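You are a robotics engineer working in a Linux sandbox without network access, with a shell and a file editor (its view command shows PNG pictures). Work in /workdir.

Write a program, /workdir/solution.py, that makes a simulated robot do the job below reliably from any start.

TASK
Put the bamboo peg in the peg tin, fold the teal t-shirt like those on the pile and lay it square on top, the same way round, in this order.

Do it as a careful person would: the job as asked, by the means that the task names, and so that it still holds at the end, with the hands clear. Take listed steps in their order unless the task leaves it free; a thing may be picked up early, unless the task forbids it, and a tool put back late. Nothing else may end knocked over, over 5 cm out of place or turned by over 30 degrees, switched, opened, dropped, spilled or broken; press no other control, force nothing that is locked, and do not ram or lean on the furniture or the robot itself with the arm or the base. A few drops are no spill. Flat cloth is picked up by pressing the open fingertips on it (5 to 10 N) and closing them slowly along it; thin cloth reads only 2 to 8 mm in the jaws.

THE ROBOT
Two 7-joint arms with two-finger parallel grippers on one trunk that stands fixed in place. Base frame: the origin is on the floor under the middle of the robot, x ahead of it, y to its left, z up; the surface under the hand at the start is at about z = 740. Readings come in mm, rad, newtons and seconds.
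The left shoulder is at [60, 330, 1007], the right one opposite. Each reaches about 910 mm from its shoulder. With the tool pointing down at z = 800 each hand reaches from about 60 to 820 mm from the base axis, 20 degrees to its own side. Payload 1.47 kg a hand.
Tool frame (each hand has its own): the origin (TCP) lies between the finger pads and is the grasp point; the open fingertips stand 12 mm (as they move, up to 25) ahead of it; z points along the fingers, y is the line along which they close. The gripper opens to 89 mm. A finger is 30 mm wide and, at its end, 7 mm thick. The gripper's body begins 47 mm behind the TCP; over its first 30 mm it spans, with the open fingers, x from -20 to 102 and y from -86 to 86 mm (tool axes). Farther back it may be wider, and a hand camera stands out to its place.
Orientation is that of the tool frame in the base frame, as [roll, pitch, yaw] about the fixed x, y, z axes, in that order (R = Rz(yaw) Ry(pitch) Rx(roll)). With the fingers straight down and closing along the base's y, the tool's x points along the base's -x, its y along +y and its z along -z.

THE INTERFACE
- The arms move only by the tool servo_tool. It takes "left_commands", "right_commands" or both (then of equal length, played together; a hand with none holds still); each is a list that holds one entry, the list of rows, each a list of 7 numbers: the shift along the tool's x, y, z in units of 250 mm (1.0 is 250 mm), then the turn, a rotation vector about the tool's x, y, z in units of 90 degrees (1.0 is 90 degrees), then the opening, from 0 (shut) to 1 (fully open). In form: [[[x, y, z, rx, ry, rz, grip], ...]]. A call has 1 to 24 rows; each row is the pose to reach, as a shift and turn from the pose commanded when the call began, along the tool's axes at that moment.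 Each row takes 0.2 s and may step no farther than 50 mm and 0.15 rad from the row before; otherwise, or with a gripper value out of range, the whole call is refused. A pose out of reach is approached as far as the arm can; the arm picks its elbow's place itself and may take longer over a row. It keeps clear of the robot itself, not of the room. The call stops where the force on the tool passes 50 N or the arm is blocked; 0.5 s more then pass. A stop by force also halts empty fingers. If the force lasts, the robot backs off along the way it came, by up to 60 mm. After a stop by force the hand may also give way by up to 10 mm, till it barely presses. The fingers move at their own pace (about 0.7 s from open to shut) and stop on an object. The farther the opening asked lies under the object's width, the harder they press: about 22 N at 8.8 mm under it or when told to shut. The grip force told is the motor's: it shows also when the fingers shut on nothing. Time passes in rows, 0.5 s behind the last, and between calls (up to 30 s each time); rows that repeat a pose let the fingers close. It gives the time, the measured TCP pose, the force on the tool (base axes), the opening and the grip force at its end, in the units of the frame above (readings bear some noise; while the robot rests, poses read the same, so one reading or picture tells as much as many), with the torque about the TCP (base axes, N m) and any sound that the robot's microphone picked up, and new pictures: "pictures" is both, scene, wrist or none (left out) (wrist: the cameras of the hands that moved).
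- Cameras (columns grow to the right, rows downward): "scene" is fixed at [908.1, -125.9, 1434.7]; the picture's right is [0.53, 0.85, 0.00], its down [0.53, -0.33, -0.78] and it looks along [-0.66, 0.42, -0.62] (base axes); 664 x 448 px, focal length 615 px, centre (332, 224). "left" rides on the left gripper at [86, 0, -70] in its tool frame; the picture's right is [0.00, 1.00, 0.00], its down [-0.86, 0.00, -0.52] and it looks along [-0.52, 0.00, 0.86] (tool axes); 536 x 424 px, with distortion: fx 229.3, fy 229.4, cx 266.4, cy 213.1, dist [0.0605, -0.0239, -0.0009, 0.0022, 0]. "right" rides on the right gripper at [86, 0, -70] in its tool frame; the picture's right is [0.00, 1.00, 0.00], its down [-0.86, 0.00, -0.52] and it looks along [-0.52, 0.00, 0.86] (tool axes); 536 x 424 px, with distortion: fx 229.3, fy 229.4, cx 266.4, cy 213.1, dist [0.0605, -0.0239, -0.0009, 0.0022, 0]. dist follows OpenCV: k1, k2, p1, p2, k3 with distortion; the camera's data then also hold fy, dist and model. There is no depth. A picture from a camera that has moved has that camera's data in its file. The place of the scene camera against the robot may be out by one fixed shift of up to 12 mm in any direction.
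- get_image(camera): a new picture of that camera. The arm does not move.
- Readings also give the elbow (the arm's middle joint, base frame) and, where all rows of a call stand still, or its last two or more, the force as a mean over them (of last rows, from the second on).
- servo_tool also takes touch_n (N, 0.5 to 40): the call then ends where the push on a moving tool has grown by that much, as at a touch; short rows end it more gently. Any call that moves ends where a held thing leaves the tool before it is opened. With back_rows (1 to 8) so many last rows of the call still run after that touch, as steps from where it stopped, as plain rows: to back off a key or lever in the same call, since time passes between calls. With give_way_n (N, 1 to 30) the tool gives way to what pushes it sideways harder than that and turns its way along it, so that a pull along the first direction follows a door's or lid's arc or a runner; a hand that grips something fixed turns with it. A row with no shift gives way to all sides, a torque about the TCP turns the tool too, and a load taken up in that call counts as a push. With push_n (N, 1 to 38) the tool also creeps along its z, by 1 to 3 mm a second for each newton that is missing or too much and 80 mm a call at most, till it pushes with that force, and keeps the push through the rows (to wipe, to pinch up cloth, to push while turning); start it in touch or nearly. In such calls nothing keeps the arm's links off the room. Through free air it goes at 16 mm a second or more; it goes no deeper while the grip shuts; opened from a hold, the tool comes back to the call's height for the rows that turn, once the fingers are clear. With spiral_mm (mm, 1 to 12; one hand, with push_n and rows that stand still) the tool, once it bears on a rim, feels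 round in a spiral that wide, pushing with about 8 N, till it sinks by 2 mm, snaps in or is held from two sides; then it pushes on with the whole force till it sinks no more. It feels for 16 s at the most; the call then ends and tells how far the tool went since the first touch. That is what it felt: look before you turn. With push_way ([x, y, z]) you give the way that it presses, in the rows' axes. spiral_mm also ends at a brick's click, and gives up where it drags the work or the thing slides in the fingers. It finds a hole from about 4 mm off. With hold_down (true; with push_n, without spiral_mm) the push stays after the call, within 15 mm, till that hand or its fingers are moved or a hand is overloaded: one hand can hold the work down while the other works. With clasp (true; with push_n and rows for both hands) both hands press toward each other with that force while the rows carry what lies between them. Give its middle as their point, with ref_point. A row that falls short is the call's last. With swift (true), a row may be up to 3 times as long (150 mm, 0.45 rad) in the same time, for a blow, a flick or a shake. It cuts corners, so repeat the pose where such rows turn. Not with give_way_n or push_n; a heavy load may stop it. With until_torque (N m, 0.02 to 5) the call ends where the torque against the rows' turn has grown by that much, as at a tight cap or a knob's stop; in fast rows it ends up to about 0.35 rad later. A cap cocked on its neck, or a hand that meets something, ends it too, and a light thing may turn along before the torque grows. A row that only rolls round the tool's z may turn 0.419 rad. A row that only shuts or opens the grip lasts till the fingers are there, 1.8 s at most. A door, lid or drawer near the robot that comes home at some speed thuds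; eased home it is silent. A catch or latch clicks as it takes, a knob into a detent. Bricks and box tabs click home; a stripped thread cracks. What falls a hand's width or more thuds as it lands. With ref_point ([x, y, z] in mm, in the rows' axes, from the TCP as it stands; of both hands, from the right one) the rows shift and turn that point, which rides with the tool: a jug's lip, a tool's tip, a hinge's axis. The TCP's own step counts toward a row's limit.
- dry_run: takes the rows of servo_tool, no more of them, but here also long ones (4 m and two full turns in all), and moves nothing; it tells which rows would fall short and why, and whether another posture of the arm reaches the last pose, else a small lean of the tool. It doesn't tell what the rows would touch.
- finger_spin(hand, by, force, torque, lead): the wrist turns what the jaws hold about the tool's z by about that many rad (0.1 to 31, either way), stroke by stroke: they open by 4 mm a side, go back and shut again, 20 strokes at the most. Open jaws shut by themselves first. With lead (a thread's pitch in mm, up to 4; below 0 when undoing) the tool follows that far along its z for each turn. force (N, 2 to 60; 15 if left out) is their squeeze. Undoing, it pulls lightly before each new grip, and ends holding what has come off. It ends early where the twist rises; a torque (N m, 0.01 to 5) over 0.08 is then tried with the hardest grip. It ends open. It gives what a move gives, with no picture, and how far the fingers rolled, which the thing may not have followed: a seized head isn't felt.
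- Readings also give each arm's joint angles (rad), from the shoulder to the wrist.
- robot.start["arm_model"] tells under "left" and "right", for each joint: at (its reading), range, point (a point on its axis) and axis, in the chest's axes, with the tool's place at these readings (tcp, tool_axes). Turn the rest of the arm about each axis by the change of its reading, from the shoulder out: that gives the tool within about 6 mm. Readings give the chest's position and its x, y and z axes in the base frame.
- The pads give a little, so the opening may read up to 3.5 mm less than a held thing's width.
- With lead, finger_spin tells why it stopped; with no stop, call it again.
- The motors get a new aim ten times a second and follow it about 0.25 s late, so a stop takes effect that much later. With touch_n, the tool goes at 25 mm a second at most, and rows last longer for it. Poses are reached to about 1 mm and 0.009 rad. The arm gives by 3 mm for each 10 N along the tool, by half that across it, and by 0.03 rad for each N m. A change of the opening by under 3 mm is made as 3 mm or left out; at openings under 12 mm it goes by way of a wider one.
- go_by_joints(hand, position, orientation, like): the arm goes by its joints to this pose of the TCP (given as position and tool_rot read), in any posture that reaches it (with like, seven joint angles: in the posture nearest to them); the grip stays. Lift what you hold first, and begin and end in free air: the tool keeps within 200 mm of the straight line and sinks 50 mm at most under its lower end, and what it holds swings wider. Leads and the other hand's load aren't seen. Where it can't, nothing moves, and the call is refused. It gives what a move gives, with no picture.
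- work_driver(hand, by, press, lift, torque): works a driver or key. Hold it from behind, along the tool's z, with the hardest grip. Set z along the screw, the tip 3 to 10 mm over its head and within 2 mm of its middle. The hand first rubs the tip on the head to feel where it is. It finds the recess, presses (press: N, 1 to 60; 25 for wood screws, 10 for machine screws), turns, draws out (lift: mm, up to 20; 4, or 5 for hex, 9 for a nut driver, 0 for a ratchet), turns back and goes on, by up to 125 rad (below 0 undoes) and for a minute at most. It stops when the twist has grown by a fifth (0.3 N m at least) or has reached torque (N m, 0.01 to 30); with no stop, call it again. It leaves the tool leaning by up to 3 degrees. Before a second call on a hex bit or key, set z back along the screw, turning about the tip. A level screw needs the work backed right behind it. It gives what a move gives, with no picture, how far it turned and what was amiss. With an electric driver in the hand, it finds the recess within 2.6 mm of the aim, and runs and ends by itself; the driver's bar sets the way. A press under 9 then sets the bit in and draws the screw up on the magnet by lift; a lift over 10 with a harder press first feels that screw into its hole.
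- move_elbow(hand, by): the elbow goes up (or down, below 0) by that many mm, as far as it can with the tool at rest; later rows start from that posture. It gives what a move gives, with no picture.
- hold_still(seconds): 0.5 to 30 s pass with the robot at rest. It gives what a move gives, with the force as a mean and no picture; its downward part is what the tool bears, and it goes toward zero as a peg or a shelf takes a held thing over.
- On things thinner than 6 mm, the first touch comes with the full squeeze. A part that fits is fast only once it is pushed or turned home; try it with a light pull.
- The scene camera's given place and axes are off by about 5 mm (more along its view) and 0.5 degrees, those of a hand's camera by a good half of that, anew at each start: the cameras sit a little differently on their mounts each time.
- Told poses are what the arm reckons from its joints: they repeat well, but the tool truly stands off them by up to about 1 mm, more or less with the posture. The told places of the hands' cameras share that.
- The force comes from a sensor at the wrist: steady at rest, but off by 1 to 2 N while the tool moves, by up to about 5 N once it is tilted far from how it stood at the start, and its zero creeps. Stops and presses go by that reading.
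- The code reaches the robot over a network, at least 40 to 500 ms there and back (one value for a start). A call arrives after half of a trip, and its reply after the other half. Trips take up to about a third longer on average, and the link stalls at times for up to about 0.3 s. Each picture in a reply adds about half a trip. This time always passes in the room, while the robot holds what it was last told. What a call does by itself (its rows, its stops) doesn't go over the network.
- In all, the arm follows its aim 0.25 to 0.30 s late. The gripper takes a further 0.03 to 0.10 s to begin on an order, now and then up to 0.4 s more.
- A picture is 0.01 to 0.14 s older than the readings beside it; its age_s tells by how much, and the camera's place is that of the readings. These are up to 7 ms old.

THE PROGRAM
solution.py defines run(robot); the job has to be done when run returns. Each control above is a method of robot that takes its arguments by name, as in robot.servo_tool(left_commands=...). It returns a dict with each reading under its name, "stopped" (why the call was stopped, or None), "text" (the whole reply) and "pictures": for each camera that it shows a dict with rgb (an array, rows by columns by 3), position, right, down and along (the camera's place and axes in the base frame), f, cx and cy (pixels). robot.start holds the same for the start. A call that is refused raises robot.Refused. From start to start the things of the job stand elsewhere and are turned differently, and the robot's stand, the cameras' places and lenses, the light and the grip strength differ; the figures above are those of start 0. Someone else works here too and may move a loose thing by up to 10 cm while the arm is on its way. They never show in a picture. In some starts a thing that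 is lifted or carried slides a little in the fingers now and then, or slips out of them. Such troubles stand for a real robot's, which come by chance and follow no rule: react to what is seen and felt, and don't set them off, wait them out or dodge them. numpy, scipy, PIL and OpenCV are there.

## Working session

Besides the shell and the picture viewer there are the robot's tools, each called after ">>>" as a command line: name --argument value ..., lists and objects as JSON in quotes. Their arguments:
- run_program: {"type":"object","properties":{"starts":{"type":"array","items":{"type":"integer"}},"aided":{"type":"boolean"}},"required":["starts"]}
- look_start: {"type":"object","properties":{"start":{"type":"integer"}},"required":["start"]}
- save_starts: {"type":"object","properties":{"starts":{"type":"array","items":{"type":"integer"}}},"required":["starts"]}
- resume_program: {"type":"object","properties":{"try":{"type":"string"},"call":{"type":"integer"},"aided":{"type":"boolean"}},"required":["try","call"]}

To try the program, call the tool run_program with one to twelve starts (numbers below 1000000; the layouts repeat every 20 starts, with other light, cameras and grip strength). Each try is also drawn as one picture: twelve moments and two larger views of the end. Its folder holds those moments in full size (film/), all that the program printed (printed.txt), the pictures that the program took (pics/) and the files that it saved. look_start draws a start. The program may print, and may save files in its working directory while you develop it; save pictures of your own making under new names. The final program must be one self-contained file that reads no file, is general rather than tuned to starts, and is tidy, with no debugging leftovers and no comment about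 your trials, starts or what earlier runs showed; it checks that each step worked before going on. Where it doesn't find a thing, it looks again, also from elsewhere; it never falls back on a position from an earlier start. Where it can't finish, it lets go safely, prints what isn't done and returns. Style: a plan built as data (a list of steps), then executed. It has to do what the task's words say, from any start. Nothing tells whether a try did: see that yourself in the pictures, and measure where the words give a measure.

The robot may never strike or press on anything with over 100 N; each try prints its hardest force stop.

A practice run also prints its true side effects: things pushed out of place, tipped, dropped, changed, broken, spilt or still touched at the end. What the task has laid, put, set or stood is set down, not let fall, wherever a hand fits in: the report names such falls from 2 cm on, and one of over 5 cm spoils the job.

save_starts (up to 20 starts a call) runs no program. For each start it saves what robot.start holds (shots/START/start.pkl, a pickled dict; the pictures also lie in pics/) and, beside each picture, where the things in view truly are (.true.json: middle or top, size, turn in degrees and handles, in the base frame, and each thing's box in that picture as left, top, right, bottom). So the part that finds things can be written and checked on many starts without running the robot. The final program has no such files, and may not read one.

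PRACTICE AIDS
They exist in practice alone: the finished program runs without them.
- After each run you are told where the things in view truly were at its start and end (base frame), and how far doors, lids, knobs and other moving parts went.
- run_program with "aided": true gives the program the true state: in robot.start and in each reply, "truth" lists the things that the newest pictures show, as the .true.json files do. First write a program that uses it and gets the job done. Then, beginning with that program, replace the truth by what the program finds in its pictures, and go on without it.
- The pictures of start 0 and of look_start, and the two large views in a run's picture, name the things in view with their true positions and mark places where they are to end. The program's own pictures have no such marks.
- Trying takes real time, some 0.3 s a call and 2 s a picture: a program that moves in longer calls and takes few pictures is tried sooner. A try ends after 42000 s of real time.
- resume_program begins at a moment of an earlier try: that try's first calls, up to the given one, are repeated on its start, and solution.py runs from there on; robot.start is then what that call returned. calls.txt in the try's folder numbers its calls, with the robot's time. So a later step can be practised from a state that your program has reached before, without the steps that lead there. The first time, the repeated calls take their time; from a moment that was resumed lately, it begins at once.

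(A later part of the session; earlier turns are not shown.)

>>> run_program --starts '[500,503,504,505,509,510,511,513,516,517,518,519]' --aided true

```text
start 500: the program ran to its end; ended at 311 s after 112 calls; force stops 0; side effects: none; picture: runs/016_start500/film.png
truly, at the start (base frame, mm): bamboo peg middle [325.0, 359.0, 748.0], turned 177.0 degrees; peg tin top [519.0, 447.0, 744.0], turned -115.0 degrees; teal t-shirt middle [403.0, 114.0, 772.0], its own corners (two of the hem, then the upper outer ends) [[324.0, 110.0, 741.0], [396.0, 118.0, 741.0], [452.0, 16.0, 741.0], [348.0, 191.0, 741.0]], the middle of its top edge [487.0, 92.0, 745.0], 21% lying open; peg tin middle [519.0, 447.0, 760.0], turned -115.0 degrees
truly, at the end (base frame, mm): bamboo peg middle [520.0, 443.0, 752.0], turned -115.0 degrees; peg tin top [519.0, 447.0, 744.0], turned -115.0 degrees; teal t-shirt middle [366.0, -369.0, 805.0], its own corners (two of the hem, then the upper outer ends) [[434.0, -333.0, 806.0], [339.0, -434.0, 792.0], [435.0, -416.0, 794.0], [394.0, -406.0, 801.0]], the middle of its top edge [512.0, -392.0, 788.0], 31% lying open; folded teal t-shirt middle [388.0, -375.0, 780.0], turned -113.0 degrees; folded teal t-shirt middle [393.0, -381.0, 759.0], turned -116.0 degrees; shirt board middle [393.0, -381.0, 744.0], turned -115.0 degrees
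Could not fold it in half: the fingers have shut on nothing

start 503: the program ran to its end; ended at 79 s after 39 calls; force stops 0; side effects: none; picture: runs/016_start503/film.png
truly, at the start (base frame, mm): bamboo peg middle [338.0, 303.0, 748.0], turned 50.0 degrees; peg tin top [501.0, 314.0, 744.0], turned -91.0 degrees; teal t-shirt middle [403.0, 14.0, 772.0], its own corners (two of the hem, then the upper outer ends) [[324.0, 10.0, 741.0], [396.0, 18.0, 741.0], [452.0, -84.0, 741.0], [348.0, 91.0, 741.0]], the middle of its top edge [487.0, -8.0, 745.0], 21% lying open; peg tin middle [501.0, 314.0, 760.0], turned -91.0 degrees
truly, at the end (base frame, mm): bamboo peg middle [499.0, 314.0, 752.0], turned -90.0 degrees; peg tin top [501.0, 314.0, 744.0], turned -91.0 degrees; teal t-shirt middle [403.0, 14.0, 772.0], its own corners (two of the hem, then the upper outer ends) [[324.0, 10.0, 741.0], [396.0, 18.0, 741.0], [452.0, -84.0, 741.0], [348.0, 91.0, 741.0]], the middle of its top edge [487.0, -8.0, 745.0], 21% lying open; peg tin middle [501.0, 314.0, 760.0], turned -91.0 degrees
Could not put the peg in the tin: the peg does not show in the tin
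Could not put the peg in the tin: the peg is no longer there
Not done: put the peg in the tin; lift the shirt by a loose end; catch the opposite corner; spread the shirt; find its shoulders; lay it on its face; find its outline; free_sleeves; find_sleeves; fold the left side in; check that fold; fold the right side in; find its hem; fold it in half; find the packet; lay it on the pile; check the pile

start 504: the program ran to its end; ended at 182 s after 82 calls; force stops 0; side effects: none; picture: runs/016_start504/film.png
truly, at the start (base frame, mm): bamboo peg middle [325.0, 427.0, 748.0], turned 99.0 degrees; peg tin top [441.0, 375.0, 744.0], turned 62.0 degrees; teal t-shirt middle [403.0, 114.0, 772.0], its own corners (two of the hem, then the upper outer ends) [[324.0, 110.0, 741.0], [396.0, 118.0, 741.0], [452.0, 16.0, 741.0], [348.0, 191.0, 741.0]], the middle of its top edge [487.0, 92.0, 745.0], 21% lying open; folded teal t-shirt middle [426.0, -201.0, 780.0], turned -77.0 degrees; peg tin middle [441.0, 375.0, 760.0], turned 62.0 degrees; folded teal t-shirt middle [439.0, -200.0, 759.0], turned -80.0 degrees; shirt board middle [433.0, -203.0, 744.0], turned -78.0 degrees
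truly, at the end (base frame, mm): bamboo peg middle [436.0, 372.0, 752.0], turned 63.0 degrees; peg tin top [441.0, 375.0, 744.0], turned 62.0 degrees; teal t-shirt middle [404.0, 94.0, 747.0], its own corners (two of the hem, then the upper outer ends) [[626.0, 174.0, 746.0], [632.0, 32.0, 748.0], [357.0, -61.0, 753.0], [326.0, 67.0, 761.0]], the middle of its top edge [210.0, 92.0, 742.0], 62% lying open; folded teal t-shirt middle [403.0, -190.0, 780.0], turned -77.0 degrees; folded teal t-shirt middle [413.0, -184.0, 759.0], turned -81.0 degrees; peg tin middle [441.0, 375.0, 760.0], turned 62.0 degrees
Could not fold the right side in: something is in the way of the fingers
Not done: fold the right side in; find its hem; fold it in half; find the packet; lay it on the pile; check the pile

start 505: the program ran to its end; ended at 274 s after 109 calls; force stops 0; side effects: none; picture: runs/016_start505/film.png
truly, at the start (base frame, mm): bamboo peg middle [354.0, 397.0, 748.0], turned -103.0 degrees; peg tin top [525.0, 398.0, 744.0], turned -111.0 degrees; teal t-shirt middle [403.0, 114.0, 772.0], its own corners (two of the hem, then the upper outer ends) [[324.0, 110.0, 741.0], [396.0, 118.0, 741.0], [452.0, 16.0, 741.0], [348.0, 191.0, 741.0]], the middle of its top edge [487.0, 92.0, 745.0], 21% lying open; peg tin middle [525.0, 398.0, 760.0], turned -111.0 degrees
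truly, at the end (base frame, mm): bamboo peg middle [522.0, 398.0, 752.0], turned -111.0 degrees; peg tin top [525.0, 398.0, 744.0], turned -111.0 degrees; teal t-shirt middle [406.0, -375.0, 809.0], its own corners (two of the hem, then the upper outer ends) [[428.0, -287.0, 792.0], [423.0, -369.0, 803.0], [413.0, -332.0, 811.0], [422.0, -384.0, 816.0]], the middle of its top edge [521.0, -292.0, 795.0], 23% lying open; folded teal t-shirt middle [425.0, -364.0, 780.0], turned -58.0 degrees; folded teal t-shirt middle [437.0, -369.0, 759.0], turned -61.0 degrees; shirt board middle [432.0, -364.0, 744.0], turned -59.0 degrees

start 509: the program ran to its end; ended at 346 s after 143 calls; force stops 0; side effects: none; picture: runs/016_start509/film.png
truly, at the start (base frame, mm): bamboo peg middle [344.0, 447.0, 748.0], turned 44.0 degrees; peg tin top [491.0, 437.0, 744.0], turned -128.0 degrees; teal t-shirt middle [403.0, 114.0, 772.0], its own corners (two of the hem, then the upper outer ends) [[324.0, 110.0, 741.0], [396.0, 118.0, 741.0], [452.0, 16.0, 741.0], [348.0, 191.0, 741.0]], the middle of its top edge [487.0, 92.0, 745.0], 21% lying open; peg tin middle [491.0, 437.0, 760.0], turned -128.0 degrees
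truly, at the end (base frame, mm): bamboo peg middle [494.0, 435.0, 752.0], turned 51.0 degrees; peg tin top [491.0, 437.0, 744.0], turned -128.0 degrees; teal t-shirt middle [357.0, -365.0, 805.0], its own corners (two of the hem, then the upper outer ends) [[386.0, -269.0, 792.0], [316.0, -417.0, 800.0], [437.0, -336.0, 792.0], [387.0, -376.0, 800.0]], the middle of its top edge [478.0, -276.0, 769.0], 29% lying open; folded teal t-shirt middle [373.0, -366.0, 780.0], turned -74.0 degrees; folded teal t-shirt middle [386.0, -365.0, 759.0], turned -77.0 degrees; shirt board middle [380.0, -367.0, 744.0], turned -75.0 degrees
Could not fold it in half: the fingers have shut on nothing
Could not fold it in half: the fingers have shut on nothing
Could not fold it in half: the fingers have shut on nothing

start 510: the program ran to its end; ended at 260 s after 110 calls; force stops 0; side effects: none; picture: runs/016_start510/film.png
truly, at the start (base frame, mm): bamboo peg middle [334.0, 447.0, 748.0], turned -49.0 degrees; peg tin top [446.0, 391.0, 744.0], turned 83.0 degrees; teal t-shirt middle [403.0, 114.0, 772.0], its own corners (two of the hem, then the upper outer ends) [[324.0, 110.0, 741.0], [396.0, 118.0, 741.0], [452.0, 16.0, 741.0], [348.0, 191.0, 741.0]], the middle of its top edge [487.0, 92.0, 745.0], 21% lying open; peg tin middle [446.0, 391.0, 760.0], turned 83.0 degrees
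truly, at the end (base frame, mm): bamboo peg middle [446.0, 390.0, 752.0], turned 82.0 degrees; peg tin top [446.0, 391.0, 744.0], turned 83.0 degrees; teal t-shirt middle [351.0, -388.0, 807.0], its own corners (two of the hem, then the upper outer ends) [[419.0, -367.0, 795.0], [420.0, -453.0, 801.0], [362.0, -351.0, 813.0], [393.0, -406.0, 805.0]], the middle of its top edge [478.0, -355.0, 792.0], 27% lying open; folded teal t-shirt middle [372.0, -389.0, 780.0], turned -79.0 degrees; folded teal t-shirt middle [386.0, -388.0, 759.0], turned -82.0 degrees; shirt board middle [380.0, -391.0, 744.0], turned -81.0 degrees

start 511: the program ran to its end; ended at 447 s after 186 calls; force stops 0; side effects: none; picture: runs/016_start511/film.png
truly, at the start (base frame, mm): bamboo peg middle [326.0, 371.0, 748.0], turned 24.0 degrees; peg tin top [508.0, 447.0, 744.0], turned -63.0 degrees; teal t-shirt middle [403.0, 114.0, 772.0], its own corners (two of the hem, then the upper outer ends) [[324.0, 110.0, 741.0], [396.0, 118.0, 741.0], [452.0, 16.0, 741.0], [348.0, 191.0, 741.0]], the middle of its top edge [487.0, 92.0, 745.0], 21% lying open; folded teal t-shirt middle [408.0, -181.0, 780.0], turned -62.0 degrees; folded teal t-shirt middle [420.0, -187.0, 759.0], turned -65.0 degrees; shirt board middle [415.0, -181.0, 744.0], turned -64.0 degrees; peg tin middle [508.0, 447.0, 760.0], turned -63.0 degrees
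truly, at the end (base frame, mm): bamboo peg middle [506.0, 451.0, 752.0], turned -62.0 degrees; peg tin top [508.0, 447.0, 744.0], turned -63.0 degrees; teal t-shirt middle [412.0, 146.0, 753.0], its own corners (two of the hem, then the upper outer ends) [[624.0, 264.0, 752.0], [589.0, 228.0, 761.0], [323.0, 94.0, 766.0], [363.0, 119.0, 750.0]], the middle of its top edge [228.0, 110.0, 743.0], 36% lying open; folded teal t-shirt middle [388.0, -184.0, 780.0], turned -60.0 degrees; folded teal t-shirt middle [403.0, -172.0, 759.0], turned -61.0 degrees; shirt board middle [399.0, -166.0, 744.0], turned -59.0 degrees; peg tin middle [508.0, 447.0, 760.0], turned -63.0 degrees
Could not fold it in half: the fingers have shut on nothing
Could not fold it in half: the fingers have shut on nothing
Could not fold it in half: the fingers have shut on nothing
Could not fold it in half: the fingers have shut on nothing
Could not fold it in half: the fingers have shut on nothing
Could not fold it in half: the fingers have shut on nothing
Could not fold it in half: the fingers have shut on nothing
Could not fold it in half: the fingers have shut on nothing
Could not fold it in half: the fingers have shut on nothing
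Not done: fold it in half; find the packet; lay it on the pile; check the pile

start 513: the program ran to its end; ended at 89 s after 52 calls; force stops 0; side effects: none; picture: runs/016_start513/film.png
truly, at the start (base frame, mm): bamboo peg middle [320.0, 298.0, 748.0], turned 102.0 degrees; peg tin top [433.0, 271.0, 744.0], turned 84.0 degrees; teal t-shirt middle [403.0, 14.0, 772.0], its own corners (two of the hem, then the upper outer ends) [[324.0, 10.0, 741.0], [396.0, 18.0, 741.0], [452.0, -84.0, 741.0], [348.0, 91.0, 741.0]], the middle of its top edge [487.0, -8.0, 745.0], 21% lying open; peg tin middle [433.0, 271.0, 760.0], turned 84.0 degrees
truly, at the end (base frame, mm): bamboo peg middle [432.0, 274.0, 752.0], turned 84.0 degrees; peg tin top [433.0, 271.0, 744.0], turned 84.0 degrees; teal t-shirt middle [353.0, -62.0, 773.0], its own corners (two of the hem, then the upper outer ends) [[397.0, 4.0, 742.0], [313.0, 26.0, 742.0], [412.0, -40.0, 785.0], [344.0, -120.0, 741.0]], the middle of its top edge [415.0, -83.0, 770.0], 15% lying open; peg tin middle [433.0, 271.0, 760.0], turned 84.0 degrees
Could not catch the opposite corner: stopped in row 4 (left hand): the arm was blocked (hand on something outside); the commanded pose is now the measured one
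Not done: catch the opposite corner; spread the shirt; find its shoulders; lay it on its face; find its outline; free_sleeves; find_sleeves; draw_out_sleeves; find_outline_again; fold the left side in; check that fold; fold the right side in; find its hem; fold it in half; find the packet; lay it on the pile; check the pile

start 516: the program ran to its end; ended at 143 s after 76 calls; force stops 0; side effects: none; picture: runs/016_start516/film.png
truly, at the start (base frame, mm): bamboo peg middle [350.0, 458.0, 748.0], turned 87.0 degrees; peg tin top [490.0, 411.0, 744.0], turned -97.0 degrees; teal t-shirt middle [403.0, 114.0, 772.0], its own corners (two of the hem, then the upper outer ends) [[324.0, 110.0, 741.0], [396.0, 118.0, 741.0], [452.0, 16.0, 741.0], [348.0, 191.0, 741.0]], the middle of its top edge [487.0, 92.0, 745.0], 21% lying open; peg tin middle [490.0, 411.0, 760.0], turned -97.0 degrees
truly, at the end (base frame, mm): bamboo peg middle [488.0, 410.0, 752.0], turned 83.0 degrees; peg tin top [490.0, 411.0, 744.0], turned -97.0 degrees; teal t-shirt middle [385.0, -21.0, 747.0], its own corners (two of the hem, then the upper outer ends) [[504.0, 213.0, 742.0], [622.0, -78.0, 742.0], [343.0, -167.0, 741.0], [316.0, 145.0, 753.0]], the middle of its top edge [221.0, -62.0, 742.0], 73% lying open; folded teal t-shirt middle [405.0, -344.0, 780.0], turned -111.0 degrees
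Could not find_outline_again: the shirt does not lie flat on its face
Not done: find_outline_again; fold the left side in; check that fold; fold the right side in; find its hem; fold it in half; find the packet; lay it on the pile; check the pile

start 517: the program ran to its end; ended at 159 s after 75 calls; force stops 0; side effects: none; picture: runs/016_start517/film.png
truly, at the start (base frame, mm): bamboo peg middle [340.0, 395.0, 748.0], turned -92.0 degrees; peg tin top [451.0, 374.0, 744.0], turned 14.0 degrees; teal t-shirt middle [403.0, 114.0, 772.0], its own corners (two of the hem, then the upper outer ends) [[324.0, 110.0, 741.0], [396.0, 118.0, 741.0], [452.0, 16.0, 741.0], [348.0, 191.0, 741.0]], the middle of its top edge [487.0, 92.0, 745.0], 21% lying open; peg tin middle [451.0, 374.0, 760.0], turned 14.0 degrees
truly, at the end (base frame, mm): bamboo peg middle [452.0, 375.0, 752.0], turned -167.0 degrees; peg tin top [451.0, 374.0, 744.0], turned 14.0 degrees; teal t-shirt middle [360.0, -34.0, 747.0], its own corners (two of the hem, then the upper outer ends) [[566.0, 32.0, 745.0], [509.0, -241.0, 742.0], [294.0, -137.0, 749.0], [355.0, 181.0, 741.0]], the middle of its top edge [199.0, 25.0, 742.0], 76% lying open; peg tin middle [451.0, 374.0, 760.0], turned 14.0 degrees
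Could not find_outline_again: the shirt is not as long as it should be
Not done: find_outline_again; fold the left side in; check that fold; fold the right side in; find its hem; fold it in half; find the packet; lay it on the pile; check the pile

start 518: the program ran to its end; ended at 267 s after 116 calls; force stops 0; side effects: none; picture: runs/016_start518/film.png
truly, at the start (base frame, mm): bamboo peg middle [333.0, 357.0, 748.0], turned 16.0 degrees; peg tin top [471.0, 378.0, 744.0], turned -91.0 degrees; teal t-shirt middle [403.0, 64.0, 772.0], its own corners (two of the hem, then the upper outer ends) [[324.0, 60.0, 741.0], [396.0, 68.0, 741.0], [452.0, -34.0, 741.0], [348.0, 141.0, 741.0]], the middle of its top edge [487.0, 42.0, 745.0], 21% lying open; peg tin middle [471.0, 378.0, 760.0], turned -91.0 degrees
truly, at the end (base frame, mm): bamboo peg middle [466.0, 379.0, 752.0], turned 88.0 degrees; peg tin top [471.0, 378.0, 744.0], turned -91.0 degrees; teal t-shirt middle [367.0, -439.0, 803.0], its own corners (two of the hem, then the upper outer ends) [[382.0, -384.0, 801.0], [375.0, -454.0, 805.0], [490.0, -450.0, 795.0], [418.0, -444.0, 793.0]], the middle of its top edge [483.0, -366.0, 776.0], 35% lying open; folded teal t-shirt middle [376.0, -434.0, 780.0], turned -71.0 degrees; folded teal t-shirt middle [389.0, -435.0, 759.0], turned -74.0 degrees; shirt board middle [383.0, -435.0, 744.0], turned -73.0 degrees

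start 519: the program ran to its end; ended at 234 s after 111 calls; force stops 0; side effects: none; picture: runs/016_start519/film.png
truly, at the start (base frame, mm): bamboo peg middle [342.0, 386.0, 748.0], turned -23.0 degrees; peg tin top [470.0, 362.0, 744.0], turned -107.0 degrees; teal t-shirt middle [403.0, 114.0, 772.0], its own corners (two of the hem, then the upper outer ends) [[324.0, 110.0, 741.0], [396.0, 118.0, 741.0], [452.0, 16.0, 741.0], [348.0, 191.0, 741.0]], the middle of its top edge [487.0, 92.0, 745.0], 21% lying open; folded teal t-shirt middle [412.0, -203.0, 780.0], turned -104.0 degrees; peg tin middle [470.0, 362.0, 760.0], turned -107.0 degrees; folded teal t-shirt middle [419.0, -214.0, 759.0], turned -107.0 degrees; shirt board middle [417.0, -208.0, 744.0], turned -106.0 degrees
truly, at the end (base frame, mm): bamboo peg middle [470.0, 357.0, 752.0], turned 72.0 degrees; peg tin top [470.0, 362.0, 744.0], turned -107.0 degrees; teal t-shirt middle [390.0, -209.0, 809.0], its own corners (two of the hem, then the upper outer ends) [[473.0, -220.0, 795.0], [477.0, -256.0, 794.0], [396.0, -180.0, 807.0], [403.0, -248.0, 814.0]], the middle of its top edge [496.0, -266.0, 794.0], 20% lying open; peg tin middle [470.0, 362.0, 760.0], turned -107.0 degrees; folded teal t-shirt middle [413.0, -210.0, 780.0], turned -102.0 degrees; folded teal t-shirt middle [419.0, -214.0, 759.0], turned -107.0 degrees; shirt board middle [417.0, -208.0, 744.0], turned -106.0 degrees
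```

```bash
cd /workdir; ls runs | tail -15; wc -l src/*.py; cat dev/new.py
```

```text
015_start417
015_start418
015_start419
016_start500
016_start503
016_start504
016_start505
016_start509
016_start510
016_start511
016_start513
016_start516
016_start517
016_start518
016_start519
   586 src/a_base.py
   455 src/b_steps.py
  1087 src/sol009.py
    26 src/t_dry.py
     9 src/v009.py
     9 src/v014.py
    14 src/v016.py
    74 src/z_dev.py
  2260 total
import sys,time; sys.path.insert(0,'/workdir/dev')
from show import tile,lab,runs,obs,bgr,shirt,ortho,load
import glob,os
exec(open('/workdir/src/a_base.py').read()+open('/workdir/src/b_steps.py').read())
np.set_printoptions(precision=1,suppress=True,linewidth=200)
def arr(p): return {k:(np.asarray(v) if isinstance(v,(list,tuple)) else v) for k,v in p.items()}
def gained(p,g): return {**p,'rgb':(p['rgb']*g).clip(0,255).astype(np.uint8)}
def oldpics(d,tag):
    o=obs(d,tag); s=obs(d,'survey')[0]
    if not o: return None,None
    return o[-1],[gained(o[-1]['pictures'][h],colour_gains(s['pictures'][h])) for h in HANDS if h in o[-1]['pictures']]
def sn(d): return int(d.split('start')[1].split('_')[0])
def files(d,pat): return sorted(glob.glob(f'{d}/obs_*_{pat}.pkl'))
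def rgain(d): return {h:colour_gains(load(files(d,'find_things.'+h)[0])['pictures'][h]) for h in HANDS}
def pics(d,step,k=0):
    """k-th pair of pictures taken in a step, and the reply."""
    G=rgain(d); P=[]; o=None
    for h in HANDS:
        F=files(d,f'{step}.{h}')
        if len(F)>(k if k>=0 else -k-1):
            x=load(F[k]); P.append(gained(x['pictures'][h],G[h])); o=x if o is None or shirt(x) else o
    return o,P
def px(p): return tuple(int(round(v)) for v in ((np.array(p[:2])-CORNER)/CELL)[::-1])
def top(P,o=None,z=745,half=150,x1=740,c=None,scale=1,draw=None):
    im=mosaic(P,z)[0].astype('u1')[:,:,::-1].copy(); t=shirt(o) if o else None
    if draw: draw(im)
    cy=px((0,c if c is not None else t['centre'][1] if t else 30))[0]; lo=max(0,cy-half); n=int((x1-150)/2)
    im=np.ascontiguousarray(im[:n,lo:lo+2*half][::-1,::-1])
    if scale!=1: im=cv2.resize(im,None,fx=scale,fy=scale,interpolation=cv2.INTER_CUBIC)
    if t:
        for k,p in enumerate(t['own_corners']+[t['neck']]):
            u,v=px(p); cv2.putText(im,'HhSsN'[k],(int((2*half-1-(u-lo))*scale)-4,int((n-1-v)*scale)+4),0,0.35,(0,0,255),1)
    return im
def sheet(n,steps,only=None,cols=None,half=150,scale=1,k=0,out='v/a.jpg',by_run=False):
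    R=[d for d in runs(n) if not only or sn(d) in only]; ims=[]
    for st,d in ([(st,d) for d in R for st in steps] if by_run else [(st,d) for st in steps for d in R]):
        o,P=pics(d,st,k); ims.append(lab(top(P,o,half=half,scale=scale) if P else np.zeros((40,90,3),'u1'),f'{sn(d)} {st[5:]}'))
    cv2.imwrite(out,tile(ims,cols or (len(steps) if by_run else len(R))))
def film(d,pat,cams=('scene',),s=0.6,crop=None):
    ims=[]
    for f in files(d,pat):
        o=load(f)
        for c in cams:
            if c in o['pictures']:
                im=bgr(o['pictures'][c]); im=im if crop is None else im[crop[0]:crop[1],crop[2]:crop[3]]
                ims.append(lab(cv2.resize(im,None,fx=s,fy=s,interpolation=cv2.INTER_AREA),f"{sn(d)} {os.path.basename(f)[5:18]}"))
    return ims
def true_pile(o):
    t=max((t for t in o['truth'] if t['name'].startswith('folded')),key=lambda t:t['centre'][2]); return np.array([*t['centre'][:2],t['yaw']+90])
def on_pile(p,pile,z,half=170,k=1.3):
    s,t=np.meshgrid(np.arange(half,-half,-1/k),np.arange(half,-half,-1/k),indexing='ij')
    xy=place(pile,np.dstack([s,t])); u,v=project(p,np.dstack([xy,np.full(s.shape,z)]))
    im=cv2.remap(np.ascontiguousarray(p['rgb'][:,:,::-1]),u.astype('f4'),v.astype('f4'),cv2.INTER_CUBIC)
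    f=lambda st:(int((half-st[1])*k),int((half-st[0])*k))
    cv2.rectangle(im,f((114.5,94.5)),f((-114.5,-94.5)),(0,255,255),1)
    return im,f
def finals(n,only=None,out='v/a.jpg',cols=4,step='check_pile',k=0):
    ims=[]
    for d in runs(n):
        if only and sn(d) not in only: continue
        F=files(d,step+'.right')
        if not F: continue
        o=load(F[k]); p=gained(o['pictures']['right'],rgain(d)['right'])
        pile=true_pile(o); t=shirt(o); im,f=on_pile(p,pile,808)
        for j,c in enumerate(t['own_corners']+[t['neck']]): cv2.putText(im,'HhSsN'[j],tuple(np.add(f(local(pile,c[:2])),(-4,4)).tolist()),0,0.45,(0,0,255),1)
        for c in t['corners']: cv2.circle(im,f(local(pile,c[:2])),3,(255,0,255),-1)
        ims.append(lab(im,f"{sn(d)} h{t['top_z']-791:.0f} c{local(pile,t['centre'][:2]).round()} N{local(pile,t['neck'][:2]).round()}"))
    cv2.imwrite(out,tile(ims,cols))
```

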